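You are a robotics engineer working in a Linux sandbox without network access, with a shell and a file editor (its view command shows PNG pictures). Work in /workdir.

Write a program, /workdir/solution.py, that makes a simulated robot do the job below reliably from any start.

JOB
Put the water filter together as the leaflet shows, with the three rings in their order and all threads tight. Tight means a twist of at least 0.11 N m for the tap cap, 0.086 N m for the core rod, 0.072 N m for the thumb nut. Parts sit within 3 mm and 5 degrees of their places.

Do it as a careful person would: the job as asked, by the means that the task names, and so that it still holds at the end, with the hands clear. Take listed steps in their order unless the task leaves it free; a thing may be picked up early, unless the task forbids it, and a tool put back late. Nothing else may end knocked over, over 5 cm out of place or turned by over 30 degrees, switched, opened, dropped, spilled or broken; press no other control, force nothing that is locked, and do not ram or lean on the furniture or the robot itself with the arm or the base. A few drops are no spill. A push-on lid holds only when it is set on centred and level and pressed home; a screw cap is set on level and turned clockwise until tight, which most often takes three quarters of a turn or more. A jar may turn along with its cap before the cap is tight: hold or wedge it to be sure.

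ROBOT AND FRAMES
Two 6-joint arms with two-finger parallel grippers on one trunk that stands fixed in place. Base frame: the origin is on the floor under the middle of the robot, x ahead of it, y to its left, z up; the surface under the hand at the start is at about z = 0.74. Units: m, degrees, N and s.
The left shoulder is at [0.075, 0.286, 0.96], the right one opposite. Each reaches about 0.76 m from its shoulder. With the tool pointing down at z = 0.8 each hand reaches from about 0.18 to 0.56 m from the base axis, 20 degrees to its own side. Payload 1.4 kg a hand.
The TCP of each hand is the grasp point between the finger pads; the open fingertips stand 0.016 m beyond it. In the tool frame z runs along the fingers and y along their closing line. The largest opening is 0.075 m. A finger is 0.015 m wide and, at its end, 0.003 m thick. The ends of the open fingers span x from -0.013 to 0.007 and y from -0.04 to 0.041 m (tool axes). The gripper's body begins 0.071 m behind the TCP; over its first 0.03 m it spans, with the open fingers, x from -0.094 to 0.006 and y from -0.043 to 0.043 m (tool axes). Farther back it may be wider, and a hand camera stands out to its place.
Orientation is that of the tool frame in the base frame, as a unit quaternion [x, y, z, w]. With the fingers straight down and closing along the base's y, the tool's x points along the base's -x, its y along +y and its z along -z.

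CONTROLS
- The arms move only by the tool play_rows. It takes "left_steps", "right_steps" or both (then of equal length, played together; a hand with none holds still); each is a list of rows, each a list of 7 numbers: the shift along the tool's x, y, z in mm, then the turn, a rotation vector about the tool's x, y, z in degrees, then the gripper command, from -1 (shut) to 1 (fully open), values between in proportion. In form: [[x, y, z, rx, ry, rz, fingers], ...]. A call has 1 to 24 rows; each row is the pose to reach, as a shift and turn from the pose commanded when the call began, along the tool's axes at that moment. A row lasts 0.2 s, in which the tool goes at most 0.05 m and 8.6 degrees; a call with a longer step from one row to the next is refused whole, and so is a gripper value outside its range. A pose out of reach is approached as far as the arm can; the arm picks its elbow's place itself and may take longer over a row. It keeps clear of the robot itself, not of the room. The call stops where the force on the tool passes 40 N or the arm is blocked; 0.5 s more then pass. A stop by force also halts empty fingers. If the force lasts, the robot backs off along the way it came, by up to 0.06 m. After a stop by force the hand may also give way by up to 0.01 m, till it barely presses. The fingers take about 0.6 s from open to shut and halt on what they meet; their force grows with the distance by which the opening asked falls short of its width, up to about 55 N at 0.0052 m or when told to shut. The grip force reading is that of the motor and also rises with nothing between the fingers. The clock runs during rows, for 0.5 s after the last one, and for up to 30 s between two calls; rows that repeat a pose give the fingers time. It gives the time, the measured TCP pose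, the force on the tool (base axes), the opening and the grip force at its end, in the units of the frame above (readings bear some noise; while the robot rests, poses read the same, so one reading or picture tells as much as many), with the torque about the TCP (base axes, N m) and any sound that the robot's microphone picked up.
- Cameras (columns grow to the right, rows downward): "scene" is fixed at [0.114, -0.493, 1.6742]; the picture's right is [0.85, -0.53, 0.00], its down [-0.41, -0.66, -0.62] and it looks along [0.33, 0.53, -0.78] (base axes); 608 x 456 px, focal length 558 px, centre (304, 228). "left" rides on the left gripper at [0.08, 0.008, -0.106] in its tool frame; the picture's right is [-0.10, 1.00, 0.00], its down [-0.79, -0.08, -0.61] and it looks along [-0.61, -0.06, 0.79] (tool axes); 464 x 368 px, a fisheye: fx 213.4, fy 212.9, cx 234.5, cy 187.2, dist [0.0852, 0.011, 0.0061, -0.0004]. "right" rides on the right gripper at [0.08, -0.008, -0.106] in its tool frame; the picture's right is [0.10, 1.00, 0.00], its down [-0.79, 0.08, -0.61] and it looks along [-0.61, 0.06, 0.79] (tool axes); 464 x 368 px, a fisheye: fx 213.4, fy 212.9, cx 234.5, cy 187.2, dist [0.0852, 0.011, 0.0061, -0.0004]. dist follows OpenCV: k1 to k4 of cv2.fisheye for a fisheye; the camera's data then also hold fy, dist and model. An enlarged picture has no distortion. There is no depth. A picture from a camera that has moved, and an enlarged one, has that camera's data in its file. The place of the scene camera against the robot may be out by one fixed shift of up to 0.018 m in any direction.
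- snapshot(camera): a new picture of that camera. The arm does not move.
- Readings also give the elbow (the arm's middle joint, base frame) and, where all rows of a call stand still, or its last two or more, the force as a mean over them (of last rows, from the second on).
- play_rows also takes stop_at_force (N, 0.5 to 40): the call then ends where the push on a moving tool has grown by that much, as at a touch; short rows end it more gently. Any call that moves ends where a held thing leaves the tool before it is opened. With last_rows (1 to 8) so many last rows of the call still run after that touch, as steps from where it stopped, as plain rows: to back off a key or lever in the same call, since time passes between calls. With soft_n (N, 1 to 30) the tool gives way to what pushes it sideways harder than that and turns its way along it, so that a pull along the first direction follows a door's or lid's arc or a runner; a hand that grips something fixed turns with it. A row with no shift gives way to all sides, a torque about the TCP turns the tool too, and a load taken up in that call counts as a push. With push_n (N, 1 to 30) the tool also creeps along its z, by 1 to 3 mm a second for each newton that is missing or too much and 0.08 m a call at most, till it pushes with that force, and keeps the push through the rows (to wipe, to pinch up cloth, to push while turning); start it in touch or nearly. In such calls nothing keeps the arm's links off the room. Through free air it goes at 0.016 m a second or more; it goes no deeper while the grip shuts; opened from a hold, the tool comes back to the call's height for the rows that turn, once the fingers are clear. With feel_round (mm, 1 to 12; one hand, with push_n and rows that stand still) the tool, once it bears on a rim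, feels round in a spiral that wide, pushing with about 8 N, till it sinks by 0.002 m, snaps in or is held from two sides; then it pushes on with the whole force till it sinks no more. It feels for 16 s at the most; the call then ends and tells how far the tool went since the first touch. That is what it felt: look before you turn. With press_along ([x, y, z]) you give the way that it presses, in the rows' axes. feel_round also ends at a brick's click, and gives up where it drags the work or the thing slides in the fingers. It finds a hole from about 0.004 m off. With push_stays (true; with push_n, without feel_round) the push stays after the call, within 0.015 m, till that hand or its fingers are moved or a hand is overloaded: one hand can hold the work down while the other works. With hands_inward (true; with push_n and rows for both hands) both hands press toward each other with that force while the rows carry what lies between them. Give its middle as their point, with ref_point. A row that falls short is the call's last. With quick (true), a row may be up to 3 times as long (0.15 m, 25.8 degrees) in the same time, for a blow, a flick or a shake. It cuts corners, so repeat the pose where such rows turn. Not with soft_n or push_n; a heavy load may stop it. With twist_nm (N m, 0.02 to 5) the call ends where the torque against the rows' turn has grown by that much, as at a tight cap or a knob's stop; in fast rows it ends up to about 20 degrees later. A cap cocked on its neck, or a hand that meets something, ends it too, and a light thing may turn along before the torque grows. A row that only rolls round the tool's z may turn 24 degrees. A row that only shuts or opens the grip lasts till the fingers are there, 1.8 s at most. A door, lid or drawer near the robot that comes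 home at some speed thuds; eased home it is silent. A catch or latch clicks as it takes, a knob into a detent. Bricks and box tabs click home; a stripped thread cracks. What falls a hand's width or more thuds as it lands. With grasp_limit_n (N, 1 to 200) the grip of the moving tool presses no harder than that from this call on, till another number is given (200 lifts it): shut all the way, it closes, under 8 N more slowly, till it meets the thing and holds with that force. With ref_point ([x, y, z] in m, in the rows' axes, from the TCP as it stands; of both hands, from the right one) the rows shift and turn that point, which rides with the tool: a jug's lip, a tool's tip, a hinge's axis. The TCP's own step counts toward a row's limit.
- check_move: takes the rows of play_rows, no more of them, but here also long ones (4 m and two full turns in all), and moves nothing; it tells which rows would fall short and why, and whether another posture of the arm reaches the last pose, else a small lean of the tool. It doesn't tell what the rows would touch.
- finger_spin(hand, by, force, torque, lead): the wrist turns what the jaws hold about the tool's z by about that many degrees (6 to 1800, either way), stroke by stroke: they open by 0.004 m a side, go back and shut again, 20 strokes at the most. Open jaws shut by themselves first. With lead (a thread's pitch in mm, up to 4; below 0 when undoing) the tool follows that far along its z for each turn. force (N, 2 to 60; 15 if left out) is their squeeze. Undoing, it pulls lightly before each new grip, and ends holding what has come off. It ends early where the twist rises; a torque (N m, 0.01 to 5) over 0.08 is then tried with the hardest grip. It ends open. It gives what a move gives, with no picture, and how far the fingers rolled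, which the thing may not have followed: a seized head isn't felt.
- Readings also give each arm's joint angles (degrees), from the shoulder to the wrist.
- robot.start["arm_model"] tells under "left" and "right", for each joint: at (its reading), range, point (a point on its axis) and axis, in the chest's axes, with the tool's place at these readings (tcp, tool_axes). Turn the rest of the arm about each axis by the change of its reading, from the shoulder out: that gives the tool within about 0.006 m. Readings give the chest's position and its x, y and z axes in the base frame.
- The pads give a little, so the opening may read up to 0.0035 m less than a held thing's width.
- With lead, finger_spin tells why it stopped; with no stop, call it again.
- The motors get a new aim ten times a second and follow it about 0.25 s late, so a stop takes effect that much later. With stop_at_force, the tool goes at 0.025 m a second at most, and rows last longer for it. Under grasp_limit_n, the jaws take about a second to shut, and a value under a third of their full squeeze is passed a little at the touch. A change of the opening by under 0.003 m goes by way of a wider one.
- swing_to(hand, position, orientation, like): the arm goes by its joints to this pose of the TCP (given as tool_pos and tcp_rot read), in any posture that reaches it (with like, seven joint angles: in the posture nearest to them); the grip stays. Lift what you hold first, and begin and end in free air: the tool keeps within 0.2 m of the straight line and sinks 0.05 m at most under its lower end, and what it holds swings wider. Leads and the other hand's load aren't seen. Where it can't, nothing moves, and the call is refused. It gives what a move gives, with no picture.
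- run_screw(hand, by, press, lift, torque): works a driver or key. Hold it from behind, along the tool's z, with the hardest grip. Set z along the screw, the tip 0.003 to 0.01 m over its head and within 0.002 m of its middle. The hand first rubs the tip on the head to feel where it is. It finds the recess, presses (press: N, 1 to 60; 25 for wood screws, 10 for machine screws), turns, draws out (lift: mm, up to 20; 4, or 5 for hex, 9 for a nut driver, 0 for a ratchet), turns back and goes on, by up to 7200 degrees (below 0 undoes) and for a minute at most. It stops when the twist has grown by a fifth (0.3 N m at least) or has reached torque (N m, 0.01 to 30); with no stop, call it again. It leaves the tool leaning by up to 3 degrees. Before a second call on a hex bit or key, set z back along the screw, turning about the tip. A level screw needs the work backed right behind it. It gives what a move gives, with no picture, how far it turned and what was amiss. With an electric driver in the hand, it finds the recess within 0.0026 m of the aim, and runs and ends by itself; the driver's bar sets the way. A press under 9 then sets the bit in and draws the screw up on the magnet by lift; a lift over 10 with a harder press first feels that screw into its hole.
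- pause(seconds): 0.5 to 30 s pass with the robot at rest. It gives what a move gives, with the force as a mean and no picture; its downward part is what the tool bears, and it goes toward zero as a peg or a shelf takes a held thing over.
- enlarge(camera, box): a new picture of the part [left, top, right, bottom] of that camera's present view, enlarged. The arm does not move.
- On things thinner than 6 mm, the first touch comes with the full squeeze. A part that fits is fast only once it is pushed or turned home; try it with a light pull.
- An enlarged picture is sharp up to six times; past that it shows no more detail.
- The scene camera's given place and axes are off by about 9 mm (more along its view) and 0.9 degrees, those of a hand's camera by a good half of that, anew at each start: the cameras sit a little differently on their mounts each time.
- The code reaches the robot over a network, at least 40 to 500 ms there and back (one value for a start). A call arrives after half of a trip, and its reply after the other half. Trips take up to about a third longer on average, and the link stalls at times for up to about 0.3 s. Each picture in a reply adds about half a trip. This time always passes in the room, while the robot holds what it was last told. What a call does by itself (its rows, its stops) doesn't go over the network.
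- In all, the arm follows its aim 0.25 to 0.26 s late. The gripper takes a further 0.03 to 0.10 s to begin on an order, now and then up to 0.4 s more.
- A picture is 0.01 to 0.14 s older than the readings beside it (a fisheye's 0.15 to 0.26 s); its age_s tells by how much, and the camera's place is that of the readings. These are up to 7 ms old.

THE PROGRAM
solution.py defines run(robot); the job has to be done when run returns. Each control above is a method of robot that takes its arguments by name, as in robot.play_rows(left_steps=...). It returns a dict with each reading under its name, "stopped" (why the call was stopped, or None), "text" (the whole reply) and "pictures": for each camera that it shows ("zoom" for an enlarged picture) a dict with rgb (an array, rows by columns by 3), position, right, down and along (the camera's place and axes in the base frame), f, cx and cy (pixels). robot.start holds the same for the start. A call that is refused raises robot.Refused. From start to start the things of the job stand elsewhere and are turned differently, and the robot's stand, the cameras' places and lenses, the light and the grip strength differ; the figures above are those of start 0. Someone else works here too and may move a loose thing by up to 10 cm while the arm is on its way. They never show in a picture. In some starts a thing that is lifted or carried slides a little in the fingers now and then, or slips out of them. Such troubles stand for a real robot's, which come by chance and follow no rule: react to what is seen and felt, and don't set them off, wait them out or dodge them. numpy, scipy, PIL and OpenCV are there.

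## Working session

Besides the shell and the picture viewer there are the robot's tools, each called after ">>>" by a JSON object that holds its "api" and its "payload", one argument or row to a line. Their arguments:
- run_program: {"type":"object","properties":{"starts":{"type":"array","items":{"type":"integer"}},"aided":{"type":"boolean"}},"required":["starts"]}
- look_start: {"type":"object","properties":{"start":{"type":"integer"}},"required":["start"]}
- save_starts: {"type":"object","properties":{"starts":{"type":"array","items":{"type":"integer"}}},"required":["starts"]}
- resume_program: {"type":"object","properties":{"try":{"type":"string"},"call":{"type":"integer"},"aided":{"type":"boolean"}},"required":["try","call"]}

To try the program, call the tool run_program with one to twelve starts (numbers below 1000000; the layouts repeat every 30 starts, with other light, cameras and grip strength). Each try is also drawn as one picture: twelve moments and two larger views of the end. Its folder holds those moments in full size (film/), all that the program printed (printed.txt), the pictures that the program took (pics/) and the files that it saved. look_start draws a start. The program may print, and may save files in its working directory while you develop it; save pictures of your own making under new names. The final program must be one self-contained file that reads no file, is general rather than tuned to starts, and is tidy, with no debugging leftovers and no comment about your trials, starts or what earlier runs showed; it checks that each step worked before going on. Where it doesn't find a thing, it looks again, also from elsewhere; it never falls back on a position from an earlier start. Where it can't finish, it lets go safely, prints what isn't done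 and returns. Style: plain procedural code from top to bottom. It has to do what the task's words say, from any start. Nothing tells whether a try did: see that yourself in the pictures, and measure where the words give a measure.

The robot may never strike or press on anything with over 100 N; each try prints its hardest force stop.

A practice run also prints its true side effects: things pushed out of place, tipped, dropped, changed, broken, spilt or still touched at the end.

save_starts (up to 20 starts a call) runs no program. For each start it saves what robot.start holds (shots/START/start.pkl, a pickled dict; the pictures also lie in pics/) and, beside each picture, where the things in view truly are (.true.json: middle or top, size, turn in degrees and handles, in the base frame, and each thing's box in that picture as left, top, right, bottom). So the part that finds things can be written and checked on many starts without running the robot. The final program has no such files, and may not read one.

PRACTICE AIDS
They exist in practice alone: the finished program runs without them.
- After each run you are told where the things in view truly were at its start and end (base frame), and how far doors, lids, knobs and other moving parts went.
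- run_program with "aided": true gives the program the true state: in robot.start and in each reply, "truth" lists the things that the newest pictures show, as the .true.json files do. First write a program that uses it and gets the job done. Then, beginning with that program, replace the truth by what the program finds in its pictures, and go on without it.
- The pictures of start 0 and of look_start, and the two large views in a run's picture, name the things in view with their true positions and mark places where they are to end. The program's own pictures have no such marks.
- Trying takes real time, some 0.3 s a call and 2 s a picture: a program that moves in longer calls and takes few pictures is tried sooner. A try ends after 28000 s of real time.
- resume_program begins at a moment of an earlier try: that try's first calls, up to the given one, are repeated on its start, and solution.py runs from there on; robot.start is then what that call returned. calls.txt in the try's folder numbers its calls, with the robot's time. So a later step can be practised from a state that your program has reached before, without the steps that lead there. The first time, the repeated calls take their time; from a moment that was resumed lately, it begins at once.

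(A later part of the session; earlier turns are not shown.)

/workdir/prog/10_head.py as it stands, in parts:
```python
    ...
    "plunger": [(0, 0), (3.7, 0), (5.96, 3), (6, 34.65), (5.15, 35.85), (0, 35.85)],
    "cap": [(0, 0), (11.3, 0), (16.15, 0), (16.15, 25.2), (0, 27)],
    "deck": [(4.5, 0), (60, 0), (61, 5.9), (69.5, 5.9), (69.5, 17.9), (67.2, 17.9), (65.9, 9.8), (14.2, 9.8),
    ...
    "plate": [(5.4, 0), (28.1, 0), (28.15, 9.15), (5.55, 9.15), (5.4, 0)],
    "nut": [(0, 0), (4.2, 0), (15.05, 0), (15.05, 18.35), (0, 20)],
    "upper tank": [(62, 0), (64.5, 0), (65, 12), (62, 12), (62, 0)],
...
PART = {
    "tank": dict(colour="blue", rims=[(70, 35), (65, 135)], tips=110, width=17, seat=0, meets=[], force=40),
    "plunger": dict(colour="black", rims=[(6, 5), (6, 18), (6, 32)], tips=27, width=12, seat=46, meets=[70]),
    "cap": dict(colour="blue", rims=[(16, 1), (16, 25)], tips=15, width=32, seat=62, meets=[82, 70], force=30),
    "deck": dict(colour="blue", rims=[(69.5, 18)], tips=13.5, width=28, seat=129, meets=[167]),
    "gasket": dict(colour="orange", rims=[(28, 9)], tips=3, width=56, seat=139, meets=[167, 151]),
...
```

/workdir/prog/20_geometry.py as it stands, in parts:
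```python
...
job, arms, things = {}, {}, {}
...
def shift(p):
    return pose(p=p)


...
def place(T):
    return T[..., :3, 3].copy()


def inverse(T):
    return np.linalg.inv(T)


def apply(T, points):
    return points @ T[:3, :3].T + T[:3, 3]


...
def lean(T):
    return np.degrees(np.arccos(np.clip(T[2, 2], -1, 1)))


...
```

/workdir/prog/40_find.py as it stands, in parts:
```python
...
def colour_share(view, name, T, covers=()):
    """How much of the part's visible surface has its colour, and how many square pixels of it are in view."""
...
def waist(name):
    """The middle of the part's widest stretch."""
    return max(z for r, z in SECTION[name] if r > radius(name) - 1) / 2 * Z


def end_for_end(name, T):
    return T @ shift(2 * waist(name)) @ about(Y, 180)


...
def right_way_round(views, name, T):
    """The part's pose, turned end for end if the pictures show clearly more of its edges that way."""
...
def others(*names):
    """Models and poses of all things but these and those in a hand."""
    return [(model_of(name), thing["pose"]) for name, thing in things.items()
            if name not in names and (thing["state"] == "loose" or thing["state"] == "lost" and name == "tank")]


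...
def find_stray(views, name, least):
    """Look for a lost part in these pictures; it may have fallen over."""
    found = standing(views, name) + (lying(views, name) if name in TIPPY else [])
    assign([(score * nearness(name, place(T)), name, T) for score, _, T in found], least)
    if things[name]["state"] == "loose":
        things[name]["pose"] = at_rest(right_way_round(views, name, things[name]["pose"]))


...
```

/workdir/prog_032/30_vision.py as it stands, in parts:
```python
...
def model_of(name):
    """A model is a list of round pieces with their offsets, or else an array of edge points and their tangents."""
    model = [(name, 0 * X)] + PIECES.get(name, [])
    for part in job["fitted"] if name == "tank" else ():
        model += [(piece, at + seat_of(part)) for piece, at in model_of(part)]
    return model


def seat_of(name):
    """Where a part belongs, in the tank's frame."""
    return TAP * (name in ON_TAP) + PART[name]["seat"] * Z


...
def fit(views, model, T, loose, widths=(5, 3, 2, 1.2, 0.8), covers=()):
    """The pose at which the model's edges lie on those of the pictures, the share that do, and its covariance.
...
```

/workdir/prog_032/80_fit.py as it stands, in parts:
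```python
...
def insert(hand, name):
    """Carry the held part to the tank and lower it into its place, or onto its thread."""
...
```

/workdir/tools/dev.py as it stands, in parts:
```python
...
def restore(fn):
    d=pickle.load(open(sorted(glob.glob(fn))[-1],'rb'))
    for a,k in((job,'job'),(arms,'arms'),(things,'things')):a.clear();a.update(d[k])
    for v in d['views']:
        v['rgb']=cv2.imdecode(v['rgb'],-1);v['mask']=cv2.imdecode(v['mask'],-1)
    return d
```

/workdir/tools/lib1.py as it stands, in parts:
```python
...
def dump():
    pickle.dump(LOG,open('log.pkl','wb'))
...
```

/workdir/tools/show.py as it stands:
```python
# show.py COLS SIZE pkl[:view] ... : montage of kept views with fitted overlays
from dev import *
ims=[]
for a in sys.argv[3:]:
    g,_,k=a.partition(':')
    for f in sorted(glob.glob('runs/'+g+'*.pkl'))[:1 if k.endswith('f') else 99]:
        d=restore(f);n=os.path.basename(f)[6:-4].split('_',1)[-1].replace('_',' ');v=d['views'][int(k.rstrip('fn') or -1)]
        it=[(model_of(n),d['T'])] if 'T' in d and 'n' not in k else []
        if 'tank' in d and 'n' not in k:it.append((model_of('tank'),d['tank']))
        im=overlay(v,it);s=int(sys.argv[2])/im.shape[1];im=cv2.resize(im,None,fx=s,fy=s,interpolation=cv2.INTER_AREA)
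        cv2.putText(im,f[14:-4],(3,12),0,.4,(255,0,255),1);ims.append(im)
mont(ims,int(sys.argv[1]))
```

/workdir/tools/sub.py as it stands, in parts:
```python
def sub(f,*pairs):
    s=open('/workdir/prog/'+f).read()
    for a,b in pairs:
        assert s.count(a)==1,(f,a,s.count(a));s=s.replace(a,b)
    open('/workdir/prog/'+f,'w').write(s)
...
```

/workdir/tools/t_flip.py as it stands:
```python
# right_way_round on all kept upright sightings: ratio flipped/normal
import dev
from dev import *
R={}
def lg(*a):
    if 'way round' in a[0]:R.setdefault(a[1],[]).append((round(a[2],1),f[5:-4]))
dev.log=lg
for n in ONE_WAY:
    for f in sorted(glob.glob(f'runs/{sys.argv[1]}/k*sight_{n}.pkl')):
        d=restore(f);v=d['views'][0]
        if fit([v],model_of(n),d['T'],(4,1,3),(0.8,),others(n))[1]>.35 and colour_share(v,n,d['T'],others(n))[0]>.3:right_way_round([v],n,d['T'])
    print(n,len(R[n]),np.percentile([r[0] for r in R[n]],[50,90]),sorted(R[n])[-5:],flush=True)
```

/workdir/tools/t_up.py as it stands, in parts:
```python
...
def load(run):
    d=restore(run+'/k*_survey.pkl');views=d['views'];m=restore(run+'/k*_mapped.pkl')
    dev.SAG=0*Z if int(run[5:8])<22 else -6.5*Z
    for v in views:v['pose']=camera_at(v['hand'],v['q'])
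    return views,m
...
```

View /workdir/tmp/m.png

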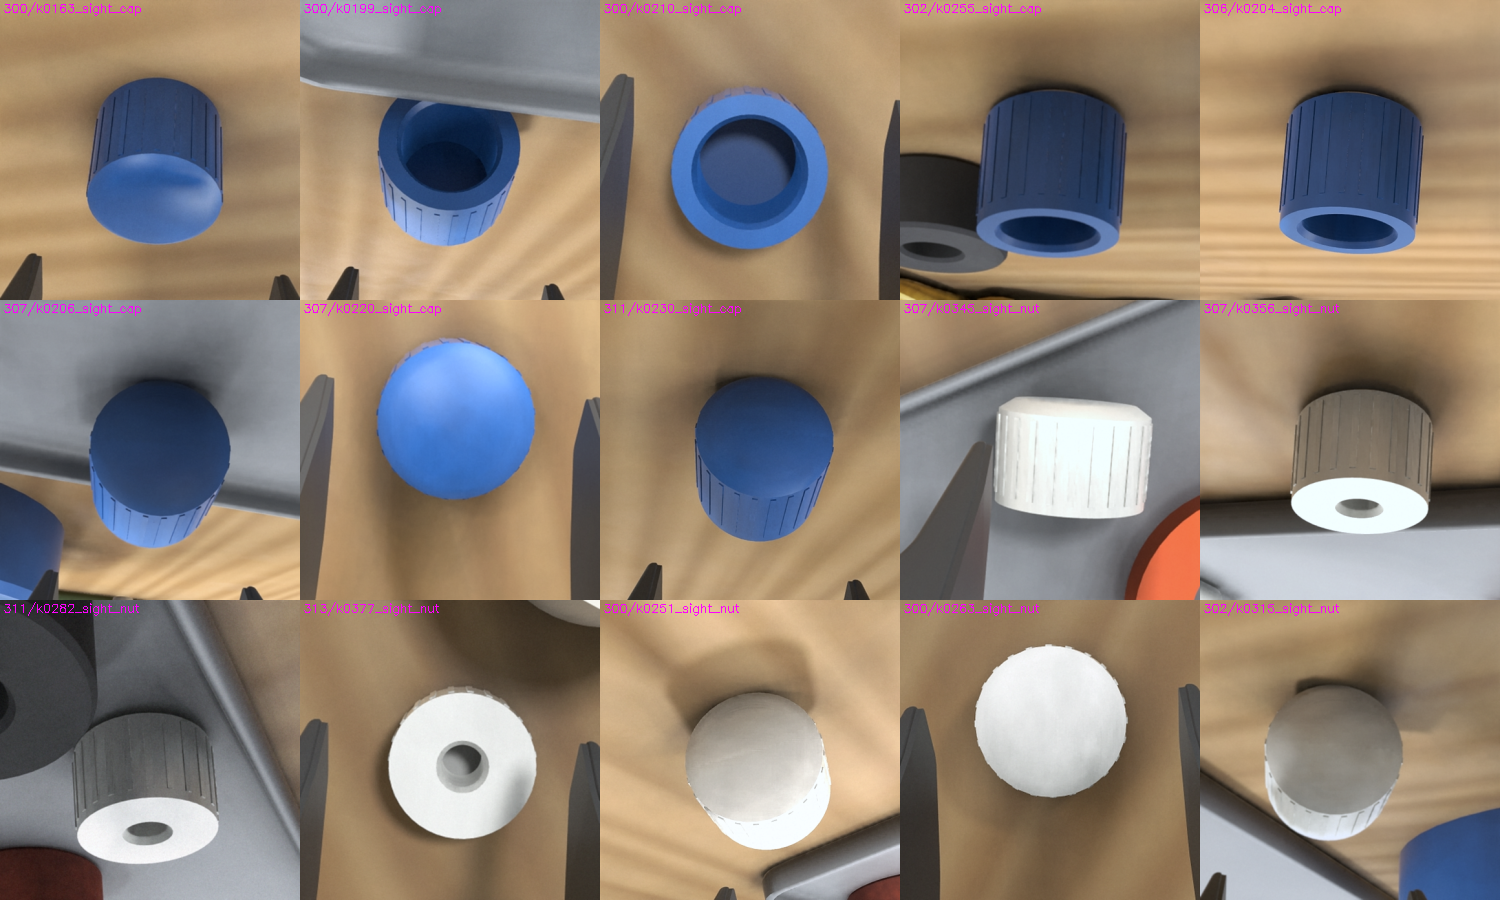

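```bash
cd /workdir/tools && cat > t_bore2.py <<'E'
import dev
from dev import *
dev.log=lambda *a:0
for g,n in (('300/k0210','cap'),('302/k0255','cap'),('306/k0204','cap'),('307/k0356','nut'),('311/k0282','nut'),('313/k0377','nut')):
    d=restore(f'../runs/033_start{g}_sight*');v=d['views'][0]
    T=d['T']
    if lean(T)<90:T=end_for_end(n,T)
    T,s,_=fit([v],model_of(n),T,(4,3,3))
    out=[]
    for z in (0,0.5,1,1.5):
        row=[]
        for r in np.arange(3,14,0.2):
            a=np.radians(np.arange(0,360,5));P=np.c_[r*np.cos(a),r*np.sin(a),0*a+z];t=np.c_[-np.sin(a),np.cos(a),0*a]
            row.append((round(fit([v],np.array([P,t]),T,(.001,.001,.001),(1.2,))[1],2),round(r,1)))
        out.append((z,sorted(row)[-3:]))
    print(g,n,round(lean(T)),round(s,2),*[(z,[(float(a),float(b)) for a,b in r]) for z,r in out])
E
python t_bore2.py; cd ..; python tools/show.py 5 300 '033_start301/k0160_sight:0' '033_start301/k0163_sight:0' '033_start302/k0108_sight:0' '033_start302/k0111_sight:0' '033_start311/k0108_sight:0' '033_start311/k0111_sight:0' '033_start311/k0125_sight:0' '033_start311/k0128_sight:0' '033_start313/k0191_sight:0' '033_start313/k0194_sight:0' '033_start301/k0089_sight:0' '033_start301/k0100_sight:0' '033_start301/k0102_sight:0' '033_start301/k0114_sight:0' '033_start302/k0098_sight:0'
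```

```text
300/k0210 cap 179 0.58 (0, [(0.35, 11.2), (0.7, 12.2), (0.82, 12.0)]) (0.5, [(0.4, 11.0), (0.73, 12.0), (0.77, 12.2)]) (1, [(0.53, 11.0), (0.61, 12.0), (0.72, 12.2)]) (1.5, [(0.52, 12.0), (0.59, 12.2), (0.62, 11.0)])
302/k0255 cap 180 0.55 (0, [(0.66, 12.2), (0.81, 11.8), (0.88, 12.0)]) (0.5, [(0.3, 13.2), (0.31, 10.6), (0.31, 10.8)]) (1, [(0.49, 9.4), (0.5, 9.8), (0.52, 9.6)]) (1.5, [(0.37, 10.6), (0.48, 10.8), (0.48, 11.0)])
306/k0204 cap 180 0.61 (0, [(0.77, 12.2), (0.78, 11.8), (0.92, 12.0)]) (0.5, [(0.3, 13.2), (0.32, 10.8), (0.32, 11.0)]) (1, [(0.52, 9.4), (0.55, 9.6), (0.55, 9.8)]) (1.5, [(0.4, 10.6), (0.51, 11.0), (0.52, 10.8)])
307/k0356 nut 179 0.71 (0, [(0.62, 5.0), (0.86, 5.4), (0.89, 5.2)]) (0.5, [(0.33, 6.0), (0.34, 4.4), (0.35, 4.6)]) (1, [(0.51, 3.6), (0.59, 3.2), (0.59, 3.4)]) (1.5, [(0.4, 4.0), (0.41, 4.4), (0.5, 4.2)])
311/k0282 nut 179 0.71 (0, [(0.64, 5.6), (0.78, 5.2), (0.96, 5.4)]) (0.5, [(0.31, 6.2), (0.33, 4.8), (0.35, 4.6)]) (1, [(0.52, 3.4), (0.52, 3.8), (0.57, 3.6)]) (1.5, [(0.34, 4.0), (0.48, 4.4), (0.49, 4.2)])
313/k0377 nut 179 0.74 (0, [(0.46, 4.2), (0.48, 5.2), (0.96, 5.4)]) (0.5, [(0.52, 4.2), (0.57, 4.4), (0.88, 5.4)]) (1, [(0.54, 4.2), (0.67, 4.4), (0.73, 5.4)]) (1.5, [(0.54, 4.2), (0.58, 5.4), (0.71, 4.4)])
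```

View /workdir/tmp/m.png

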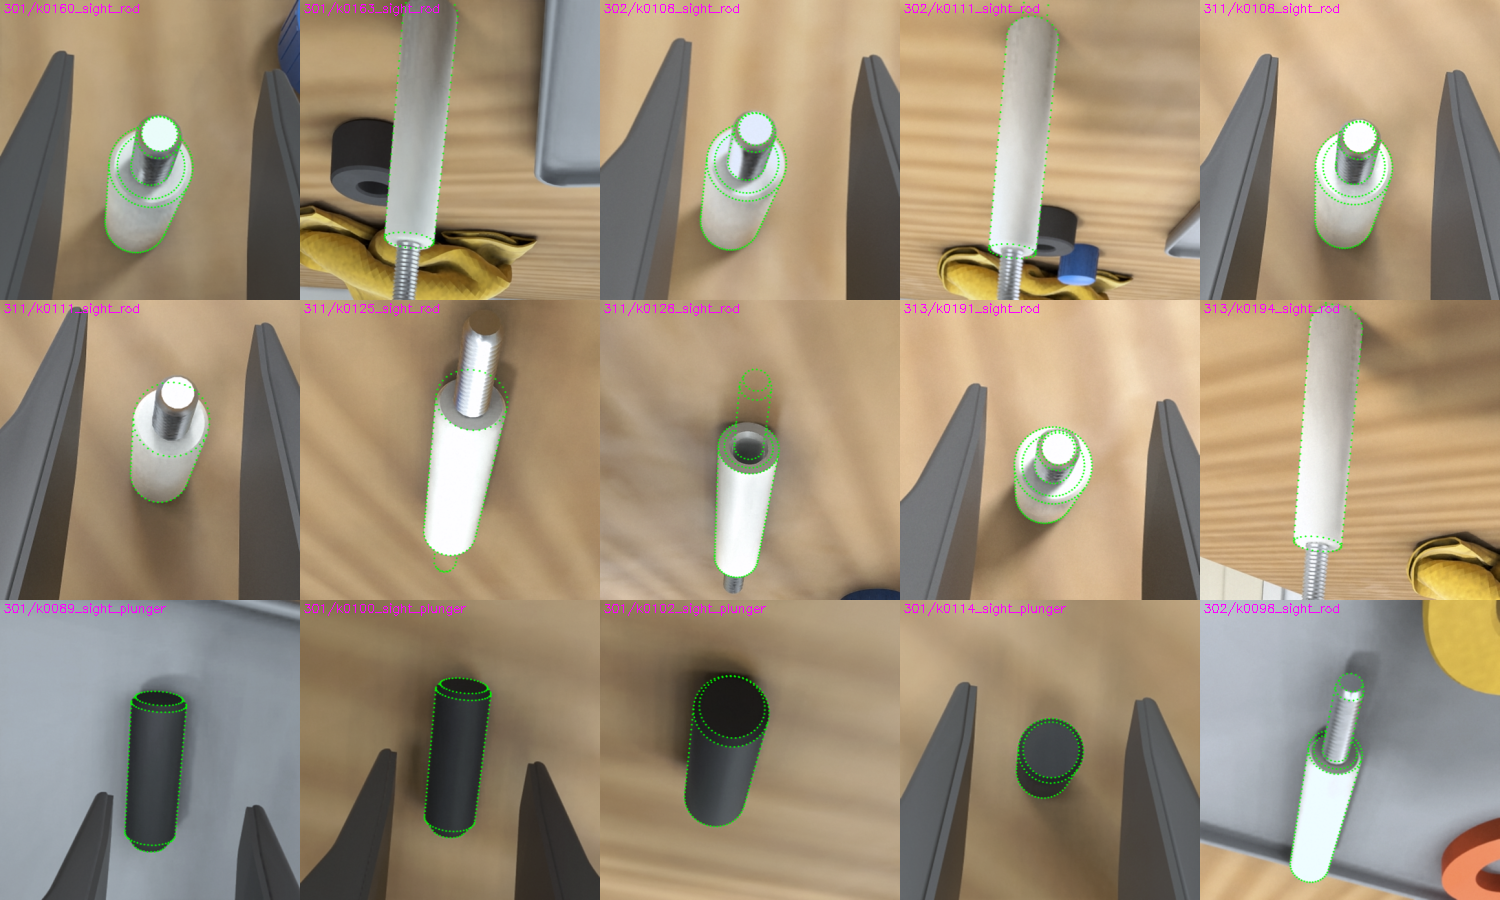

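```bash
cd /workdir && python - <<'E'
import sys;sys.path.insert(0,'tools')
from sub import *
sub('prog/10_head.py',('(11.3, 0), (16.15, 0)','(12, 0), (16.15, 0)'),('(4.2, 0), (15.05, 0)','(5.35, 0), (15.05, 0)'))
E
cat tools/sub.py; cat > tools/t_flip2.py <<'E'
import dev
from dev import *
def lg(*a):
    if 'way round' in a[0]:R.append(round(a[2],1))
dev.log=lg
for n in ('cap','nut','plunger'):
    for f in sorted(glob.glob(f'runs/033*/k*sight_{n}.pkl')):
        d=restore(f);v=d['views'][0];R=[]
        if fit([v],model_of(n),d['T'],(4,1,3),(0.8,),others(n))[1]>.35 and colour_share(v,n,d['T'],others(n))[0]>.3:
            T=right_way_round([v],n,d['T']);t=d['truth'][n]
            if lean(d['T'])>20 or t['tilt']>20 or lean(T)>20:print(f[14:-4],round(lean(d['T'])),'->',round(lean(T)),'true',t['tilt'],R)
    for f in sorted(glob.glob(f'runs/033*/k*stray_{n}.pkl')):
        d=restore(f);R=[];t=d['truth'][n]
        if n=='plunger':continue
        find_stray(d['views'],n,.4);T=things[n]['pose'];print(f[14:-4],things[n]['state'],round(lean(T)),'true',t['tilt'],apply(T,waist(n)),t['centre'],R,flush=True)
E
(python tools/t_flip2.py > tmp/flip2.txt 2>&1 &) ; timeout 560 python tools/t_flip.py '0[23][0145]_*'; cat tmp/flip2.txt
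```

```text
def sub(f,*pairs):
    s=open('/workdir/prog/'+f).read()
    for a,b in pairs:
        assert s.count(a)==1,(f,a,s.count(a));s=s.replace(a,b)
    open('/workdir/prog/'+f,'w').write(s)
def redef(f,name,text):
    import re
    s=open('/workdir/prog/'+f).read();a=s.index('def '+name+'(');m=re.search(r'\n\n\n(?=\S)',s[a:]);b=a+m.start() if m else len(s.rstrip('\n'))
    s=s[:a]+text.strip('\n')+s[b:] if text else s[:a]+s[b+3:]
    open('/workdir/prog/'+f,'w').write(s.rstrip('\n')+'\n')
plunger 90 [-24.15 -14.16] [(np.float64(-7.9), '025_start139/k0056_sight_plunger'), (np.float64(-7.4), '024_start109/k0090_sight_plunger'), (np.float64(-7.2), '025_start124/k0057_sight_plunger'), (np.float64(-5.2), '020_start12/k0070_sight_plunger'), (np.float64(-2.5), '021_start10/k0058_sight_plunger')]
cap 82 [-14.75 -12.52] [(np.float64(-12.0), '030_start251/k0097_sight_cap'), (np.float64(-11.7), '030_start166/k0109_sight_cap'), (np.float64(-11.2), '020_start5/k0080_sight_cap'), (np.float64(-10.9), '021_start5/k0143_sight_cap'), (np.float64(-9.3), '021_start16/k0118_sight_cap')]
rod 58 [-10.5  -5.3] [(np.float64(-5.1), '030_start216/k0288_sight_rod'), (np.float64(-5.0), '024_start90/k0307_sight_rod'), (np.float64(-4.8), '024_start93/k0237_sight_rod'), (np.float64(-4.5), '030_start151/k0276_sight_rod'), (np.float64(-4.0), '025_start120/k0296_sight_rod')]
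nut 76 [-8.2  -6.85] [(np.float64(-5.7), '020_start0/k0058_sight_nut'), (np.float64(-5.5), '020_start0/k0045_sight_nut'), (np.float64(-5.3), '021_start0/k0068_sight_nut'), (np.float64(-5.3), '031_start270/k0048_sight_nut'), (np.float64(-4.1), '031_start270/k0060_sight_nut')]
300/k0199_sight_cap 90 -> 90 true 90 [np.float64(-12.3)]
300/k0210_sight_cap 0 -> 0 true 180 [np.float64(-16.4)]
301/k0621_sight_cap 90 -> 90 true 90 [np.float64(-15.6)]
302/k0255_sight_cap 180 -> 0 true 180 [np.float64(11.1)]
306/k0204_sight_cap 180 -> 0 true 180 [np.float64(10.8)]
307/k0206_sight_cap 90 -> 90 true 90 [np.float64(-19.4)]
311/k0230_sight_cap 90 -> 90 true 90 [np.float64(-17.0)]
300/k0195_stray_cap loose 90 true 90 [ 287.46 -350.14  755.62] [0.28, -0.351, 0.756] [np.float64(-2.7)]Traceback (most recent call last):
  File "<stdin>", line 3, in <module>
  File "/workdir/tools/sub.py", line 2, in sub
    s=open('/workdir/prog/'+f).read()
      ~~~~^^^^^^^^^^^^^^^^^^^^
FileNotFoundError: [Errno 2] No such file or directory: '/workdir/prog/prog/10_head.py'
```

```bash
cd /workdir && pkill -f t_flip2; python - <<'E'
import sys;sys.path.insert(0,'tools')
from sub import *
sub('10_head.py',('(11.3, 0), (16.15, 0)','(12, 0), (16.15, 0)'),('(4.2, 0), (15.05, 0)','(5.35, 0), (15.05, 0)'))
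E
(python tools/t_flip2.py > tmp/flip2.txt 2>&1 &) ; timeout 560 python tools/t_flip.py '0[23][0-9]_start[0-9]*' | sed 's/np.float64//g'; sleep 150; sed 's/np.float64//g' tmp/flip2.txt
```

```text
plunger 144 [-24.45  -9.99] [((-5.2), '020_start12/k0070_sight_plunger'), ((-4.9), '023_start79/k0056_sight_plunger'), ((-4.7), '033_start307/k0079_sight_plunger'), ((-4.5), '033_start301/k0102_sight_plunger'), ((-2.5), '021_start10/k0058_sight_plunger')]
cap 136 [-16.2 -13. ] [((-11.7), '024_start96/k0113_sight_cap'), ((-10.6), '033_start306/k0204_sight_cap'), ((-10.5), '021_start19/k0169_sight_cap'), ((4.4), '033_start300/k0199_sight_cap'), ((15.0), '033_start300/k0210_sight_cap')]
rod 122 [-8.95 -3.12] [((5.5), '033_start311/k0108_sight_rod'), ((5.5), '033_start313/k0194_sight_rod'), ((6.9), '033_start301/k0160_sight_rod'), ((9.5), '033_start311/k0128_sight_rod'), ((10.8), '033_start302/k0111_sight_rod')]
nut 129 [-10.   -8.3] [((-5.8), '033_start313/k0377_sight_nut'), ((-5.3), '031_start270/k0060_sight_nut'), ((-1.8), '032_start36/k0101_sight_nut'), ((0.1), '033_start307/k0345_sight_nut'), ((5.8), '033_start307/k0356_sight_nut')]
300/k0199_sight_cap 90 -> 90 true 90 [(4.4)]
300/k0210_sight_cap 0 -> 179 true 180 [(15.0)]
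301/k0621_sight_cap 90 -> 90 true 90 [(-16.2)]
302/k0255_sight_cap 180 -> 180 true 180 [(-12.7)]
306/k0204_sight_cap 180 -> 180 true 180 [(-10.6)]
307/k0206_sight_cap 90 -> 90 true 90 [(-20.5)]
311/k0230_sight_cap 90 -> 90 true 90 [(-18.6)]
300/k0195_stray_cap loose 90 true 90 [ 287.47 -350.15  755.62] [0.28, -0.351, 0.756] [(-2.1)]
301/k0562_stray_cap lost 58 true 90 [ 420.41 -458.29  841.79] [0.427, -0.442, 0.756] []
301/k0582_stray_cap lost 58 true 90 [ 420.41 -458.29  841.79] [0.427, -0.442, 0.756] []
301/k0618_stray_cap loose 90 true 90 [ 418.37 -443.16  756.64] [0.427, -0.442, 0.756] [(-6.2)]
302/k0252_stray_cap loose 180 true 180 [ 583.04 -327.78  753.64] [0.574, -0.326, 0.753] [(3.1)]
304/k0537_stray_cap loose 0 true 0 [ 340.96 -114.94  752.26] [0.337, -0.114, 0.753] [(-16.8)]
306/k0200_stray_cap loose 180 true 180 [ 451.39 -438.86  753.85] [0.45, -0.439, 0.753] [(14.1)]
307/k0202_stray_cap loose 90 true 90 [ 468.49 -167.09  759.33] [0.477, -0.167, 0.76] [(-10.2)]
311/k0226_stray_cap loose 90 true 90 [ 252.89 -479.97  757.12] [0.232, -0.478, 0.756] [(-2.1)]
300/k0251_sight_nut 90 -> 90 true 90 [(-11.6)]
302/k0315_sight_nut 90 -> 90 true 90 [(-10.3)]
304/k0581_sight_nut 90 -> 90 true 90 [(-10.3)]
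306/k0245_sight_nut 90 -> 90 true 90 [(-9.8)]
307/k0345_sight_nut 94 -> 94 true 90 [(0.1)]
307/k0356_sight_nut 1 -> 179 true 180 [(5.8)]
311/k0282_sight_nut 179 -> 179 true 180 [(-7.8)]
313/k0377_sight_nut 180 -> 180 true 0 [(-5.8)]
300/k0247_stray_nut loose 90 true 90 [305.45  13.45 753.15] [0.298, 0.014, 0.755] [(-3.8)]
301/k0663_stray_nut loose 0 true 0 [ 343.82 -346.05  752.71] [0.352, -0.346, 0.754] [(-11.8)]
302/k0276_stray_nut loose 0 true 0 [425.27  15.8  750.06] [0.419, 0.016, 0.75] [(-14.3)]
302/k0312_stray_nut loose 90 true 90 [368.43  22.73 755.12] [0.361, 0.023, 0.755] [(-5.7)]
304/k0577_stray_nut loose 90 true 90 [ 450.43 -450.45  753.66] [0.444, -0.446, 0.755] [(-5.0)]
306/k0241_stray_nut loose 90 true 90 [ 414.87 -345.74  758.53] [0.414, -0.347, 0.759] [(-2.5)]
307/k0257_stray_nut lost 58 true 90 [ 417.16 -360.45  801.05] [0.409, -0.358, 0.759] []
307/k0277_stray_nut lost 58 true 90 [ 417.16 -360.45  801.05] [0.409, -0.358, 0.759] []
307/k0300_stray_nut lost 90 true 90 [ 397.79 -355.06  755.68] [0.409, -0.358, 0.759] []
307/k0318_stray_nut lost 90 true 90 [ 397.79 -355.06  755.68] [0.409, -0.358, 0.759] []
307/k0342_stray_nut loose 90 true 90 [ 401.83 -359.32  759.47] [0.409, -0.358, 0.759] [(0.2)]
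311/k0278_stray_nut loose 180 true 180 [ 402.92 -102.89  751.94] [0.382, -0.105, 0.754] [(1.9)]
313/k0373_stray_nut loose 180 true 0 [ 466.88 -604.64  751.14] [0.346, -0.555, 0.75] [(8.1)]
301/k0089_sight_plunger 91 -> 91 true 90 [(-25.7)]
301/k0100_sight_plunger 91 -> 91 true 90 [(-21.1)]
301/k0102_sight_plunger 91 -> 91 true 90 [(-4.5)]
307/k0079_sight_plunger 90 -> 90 true 90 [(-4.7)]
313/k0100_sight_plunger 91 -> 91 true 90 [(-24.9)]
313/k0112_sight_plunger 91 -> 91 true 90 [(-19.8)]
313/k0115_sight_plunger 90 -> 90 true 90 [(-6.3)]
```

```bash
cd /workdir && cat > tools/t_sits.py <<'E'
# sits on saved 'done' views: the part that is there, and the next part (absent)
import dev
from dev import *
dev.log=lambda *a:0
def sc(views,tank,name):
    covers, seat, best = [(model_of("tank"), tank)], tank @ shift(seat_of(name)), (0,0,0)
    for up in range(0, PART[name]["meets"][0] - PART[name]["seat"] + 6, 5):
        T, score, _ = fit(views, model_of(name), seat @ shift(up * Z), (2, 3, 0.01), covers=covers)
        share = colour_share(views[0], name, T, covers)[0]
        if score > best[0] and score * share ** 0.5 > 0.25:best = round(score,2), round(share,2), round(place(inverse(seat)@T)[2])
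        if best[0] > 0.45:break
    return best
N=list(PART);R={}
for f in sorted(glob.glob(f'runs/{sys.argv[1]}/k*_done_*.pkl')):
    d=restore(f);n=os.path.basename(f)[11:-4].replace('_',' ')
    R.setdefault((n,'true'),[]).append((*sc(d['views'],d['tank'],n),f[5:-4]))
    if n!='lid':
        job['fitted'].append(n);m=N[N.index(n)+1]
        R.setdefault((m,'absent'),[]).append((*sc(d['views'],d['tank'],m),f[5:-4]))
pickle.dump(R,open(f'tmp/sits_{sys.argv[2]}.pkl','wb'))
E
(python tools/t_sits.py '030_*' a &) ; timeout 570 python tools/t_sits.py '031_*' b; sleep 15; python - <<'E'
import pickle,numpy as np
R={}
for k in 'ab':
    for n,v in pickle.load(open(f'/workdir/tmp/sits_{k}.pkl','rb')).items():R.setdefault(n,[]).extend(v)
for n in sorted(R):
    v=sorted(R[n]);print(n,len(v),np.median([x[0] for x in v]),[(float(x[0]),float(x[1]),x[2],x[3][9:18]) for x in (v[:4] if n[1]=='true' else v[-4:])])
E
```

```text
('black ring', 'absent') 22 0.0 [(0.0, 0.0, 0, '287/k0454'), (0.0, 0.0, 0, '289/k0472'), (0.34, 0.64, 37, '270/k0462'), (0.41, 0.64, 29, '251/k0462')]
('black ring', 'true') 22 0.625 [(0.52, 0.89, -1, '275/k0452'), (0.54, 0.97, -1, '282/k0552'), (0.54, 0.99, 0, '152/k0542'), (0.56, 0.98, 1, '214/k0486')]
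('cap', 'absent') 24 0.0 [(0.0, 0.0, 0, '282/k0082'), (0.0, 0.0, 0, '284/k0080'), (0.0, 0.0, 0, '287/k0082'), (0.0, 0.0, 0, '289/k0080')]
('deck', 'true') 23 0.73 [(0.64, 0.99, 0, '166/k0246'), (0.65, 0.99, 0, '157/k0225'), (0.67, 0.94, 0, '220/k0332'), (0.7, 0.99, -1, '219/k0251')]
('gasket', 'absent') 23 0.0 [(0.0, 0.0, 0, '282/k0217'), (0.0, 0.0, 0, '284/k0237'), (0.0, 0.0, 0, '287/k0232'), (0.0, 0.0, 0, '289/k0210')]
('gasket', 'true') 23 0.94 [(0.86, 0.72, 0, '251/k0248'), (0.89, 0.85, 0, '219/k0277'), (0.91, 0.83, 0, '166/k0271'), (0.91, 0.89, 0, '275/k0248')]
('lid', 'absent') 21 0.0 [(0.0, 0.0, 0, '282/k0831'), (0.0, 0.0, 0, '284/k0752'), (0.0, 0.0, 0, '287/k0726'), (0.0, 0.0, 0, '289/k1044')]
('lid', 'true') 21 0.67 [(0.64, 0.63, 0, '220/k0888'), (0.64, 0.95, 0, '278/k0703'), (0.66, 0.91, 0, '275/k0711'), (0.66, 0.92, 0, '166/k0789')]
('nut', 'absent') 21 0.0 [(0.0, 0.0, 0, '282/k0610'), (0.0, 0.0, 0, '284/k0563'), (0.0, 0.0, 0, '289/k0556'), (0.33, 0.9, 19, '287/k0533')]
('plate', 'absent') 27 0.0 [(0.0, 0.0, 0, '282/k0576'), (0.0, 0.0, 0, '284/k0540'), (0.0, 0.0, 0, '287/k0499'), (0.0, 0.0, 0, '289/k0532')]
('plate', 'true') 21 0.88 [(0.69, 1.0, -1, '282/k0610'), (0.76, 0.98, 3, '220/k0666'), (0.84, 1.0, 0, '163/k0496'), (0.85, 0.99, 1, '157/k0500')]
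('plunger', 'true') 24 0.65 [(0.57, 1.0, 0, '214/k0082'), (0.61, 0.98, -1, '152/k0090'), (0.61, 1.0, 0, '275/k0078'), (0.62, 0.98, 0, '278/k0088')]
('red ring', 'true') 38 0.57 [(0.0, 0.0, 0, '273/k0445'), (0.0, 0.0, 0, '273/k0465'), (0.0, 0.0, 0, '273/k0487'), (0.0, 0.0, 0, '273/k0508')]
('rod', 'absent') 23 0.0 [(0.0, 0.0, 0, '284/k0263'), (0.0, 0.0, 0, '287/k0257'), (0.0, 0.0, 0, '289/k0238'), (0.27, 0.88, 10, '276/k0274')]
('sleeve', 'absent') 22 0.37 [(0.5, 0.51, 85, '166/k0511'), (0.5, 0.58, 85, '275/k0452'), (0.5, 0.78, 84, '216/k0508'), (0.53, 0.52, 80, '281/k0481')]
('sleeve', 'true') 27 0.81 [(0.0, 0.0, 0, '270/k0498'), (0.0, 0.0, 0, '270/k0520'), (0.0, 0.0, 0, '270/k0540'), (0.0, 0.0, 0, '270/k0562')]
('upper tank', 'true') 21 0.66 [(0.58, 1.0, 0, '219/k0732'), (0.6, 1.0, 1, '157/k0683'), (0.61, 1.0, 0, '281/k0752'), (0.62, 1.0, 1, '166/k0767')]
('yellow ring', 'absent') 38 0.0 [(0.0, 0.0, 0, '282/k0475'), (0.0, 0.0, 0, '284/k0464'), (0.0, 0.0, 0, '287/k0427'), (0.0, 0.0, 0, '289/k0445')]
('yellow ring', 'true') 22 0.67 [(0.59, 0.85, -1, '275/k0429'), (0.6, 0.98, 0, '152/k0518'), (0.62, 0.88, 0, '220/k0582'), (0.63, 0.97, 0, '251/k0462')]
```

```bash
cd /workdir && python - <<'E'
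s=open('tools/t_sits.py').read()
s=s.replace('PART[name]["meets"][0]','PART[name]["meets"][-1]').replace('if score > best[0] and score * share ** 0.5 > 0.25:best = round(score,2)','score*=share**.5\n        if score > best[0]:best = round(score,2)')
open('tools/t_sits.py','w').write(s)
open('tools/t_sits_sum.py','w').write('''import pickle,numpy as np,sys
R={}
for k in sys.argv[1]:
    for n,v in pickle.load(open(f'/workdir/tmp/sits_{k}.pkl','rb')).items():R.setdefault(n,[]).extend(v)
for n in sorted(R):
    v=sorted(R[n])
    if n[1]=='true':v=[x for x in v if not(x[3][9:12] in('273',) and n[0]=='red ring' or x[3][9:12]=='270' and n[0]=='sleeve')]
    print(n,len(v),np.median([x[0] for x in v]),[(float(x[0]),float(x[1]),x[2],x[3][:3]+x[3][9:18]) for x in (v[:4] if n[1]=='true' else v[-4:])])
''')
E
(timeout 570 python tools/t_sits.py '03[01]_*' a &) ; timeout 570 python tools/t_sits.py '02[45]_*' b; sleep 5; ls -la tmp/sits_*
```

```text
-rw-r--r-- 1 agent agent 13728 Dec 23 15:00 tmp/sits_a.pkl
-rw-r--r-- 1 agent agent 31608 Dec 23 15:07 tmp/sits_b.pkl
```

```bash
cd /workdir; pgrep -af t_sits; ls -la tmp/sits_*; python tools/t_sits_sum.py ab
```

```text
-rw-r--r-- 1 agent agent 34415 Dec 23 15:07 tmp/sits_a.pkl
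-rw-r--r-- 1 agent agent 31608 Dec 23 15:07 tmp/sits_b.pkl
('black ring', 'absent') 44 0.11499999999999999 [(0.19, 0.61, 22, '030163/k0420'), (0.21, 0.4, 22, '025120/k0500'), (0.21, 0.52, 17, '031270/k0462'), (0.22, 0.74, 13, '030152/k0518')]
('black ring', 'true') 44 0.62 [(0.49, 0.89, -1, '031275/k0452'), (0.53, 0.97, -1, '031282/k0552'), (0.53, 1.0, -1, '02493/k0493_'), (0.54, 0.99, 0, '030152/k0542')]
('cap', 'absent') 47 0.0 [(0.04, 0.04, 10, '024108/k0099'), (0.05, 0.27, 0, '02490/k0140_'), (0.05, 0.3, 10, '025120/k0123'), (0.06, 0.27, 1, '031270/k0098')]
('deck', 'true') 46 0.71 [(0.48, 0.8, 0, '024107/k0215'), (0.53, 0.99, 0, '024109/k0242'), (0.61, 0.99, -1, '02494/k0215_'), (0.64, 0.99, 0, '02490/k0275_')]
('gasket', 'absent') 46 0.0 [(0.0, 0.0, 0, '031282/k0217'), (0.0, 0.0, 0, '031284/k0237'), (0.0, 0.0, 0, '031287/k0232'), (0.0, 0.0, 0, '031289/k0210')]
('gasket', 'true') 46 0.86 [(0.63, 0.8, 0, '024107/k0238'), (0.73, 0.72, 0, '030251/k0248'), (0.79, 0.69, 0, '031289/k0238'), (0.79, 0.73, 0, '024109/k0265')]
('lid', 'absent') 42 0.14 [(0.18, 0.14, -5, '030251/k0781'), (0.19, 0.14, -4, '025120/k0775'), (0.19, 0.17, -4, '030157/k0683'), (0.22, 0.18, -4, '030152/k0775')]
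('lid', 'true') 41 0.65 [(0.51, 0.63, 0, '030220/k0888'), (0.51, 0.98, 0, '025123/k0775'), (0.57, 0.75, 0, '024109/k0774'), (0.58, 0.76, 0, '025129/k0713')]
('nut', 'absent') 43 0.08 [(0.17, 0.45, 20, '024107/k0503'), (0.23, 0.74, 21, '024108/k0594'), (0.24, 0.84, 22, '025138/k0517'), (0.32, 0.9, 19, '031287/k0533')]
('plate', 'absent') 49 0.02 [(0.05, 0.02, 23, '025120/k0551'), (0.05, 0.03, 0, '025129/k0498'), (0.05, 0.03, 24, '02490/k0607_'), (0.06, 0.07, 25, '025124/k0494')]
('plate', 'true') 43 0.88 [(0.69, 1.0, -1, '031282/k0610'), (0.75, 0.98, 3, '030220/k0666'), (0.76, 0.98, 0, '025123/k0536'), (0.77, 0.99, 1, '024107/k0503')]
('plunger', 'true') 47 0.64 [(0.51, 1.0, 0, '02494/k0083_'), (0.51, 1.0, 0, '025124/k0074'), (0.57, 1.0, 0, '030214/k0082'), (0.6, 0.98, -1, '030152/k0090')]
('red ring', 'true') 44 0.61 [(0.45, 0.92, 1, '031270/k0438'), (0.51, 0.91, 1, '025123/k0445'), (0.51, 0.98, 0, '030152/k0492'), (0.52, 0.93, 0, '025135/k0423')]
('rod', 'absent') 46 0.12 [(0.23, 0.95, 19, '030216/k0285'), (0.25, 0.8, 10, '02496/k0281_'), (0.25, 0.88, 10, '031276/k0274'), (0.28, 0.74, 26, '024109/k0265')]
('sleeve', 'absent') 44 0.13 [(0.18, 0.7, 51, '025127/k0527'), (0.2, 0.64, 59, '025135/k0473'), (0.22, 0.63, 54, '030220/k0612'), (0.23, 0.69, 62, '02490/k0580_')]
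('sleeve', 'true') 43 0.8 [(0.49, 0.39, -1, '024106/k0520'), (0.6, 0.96, -1, '030152/k0569'), (0.68, 0.98, -1, '024107/k0472'), (0.73, 0.97, -1, '030216/k0534')]
('upper tank', 'true') 42 0.655 [(0.57, 1.0, 0, '025138/k0687'), (0.58, 1.0, 0, '030219/k0732'), (0.58, 1.0, 1, '025139/k0766'), (0.59, 1.0, 0, '024109/k0754')]
('yellow ring', 'absent') 60 0.01 [(0.02, 0.01, 47, '030220/k0550'), (0.07, 0.16, 46, '025120/k0474'), (0.09, 0.13, 38, '030194/k0480'), (0.1, 0.16, 22, '031270/k0438')]
('yellow ring', 'true') 44 0.65 [(0.54, 0.85, -1, '031275/k0429'), (0.55, 0.86, 0, '024107/k0423'), (0.57, 0.95, 0, '025122/k0745'), (0.59, 0.88, 0, '030220/k0582')]
```

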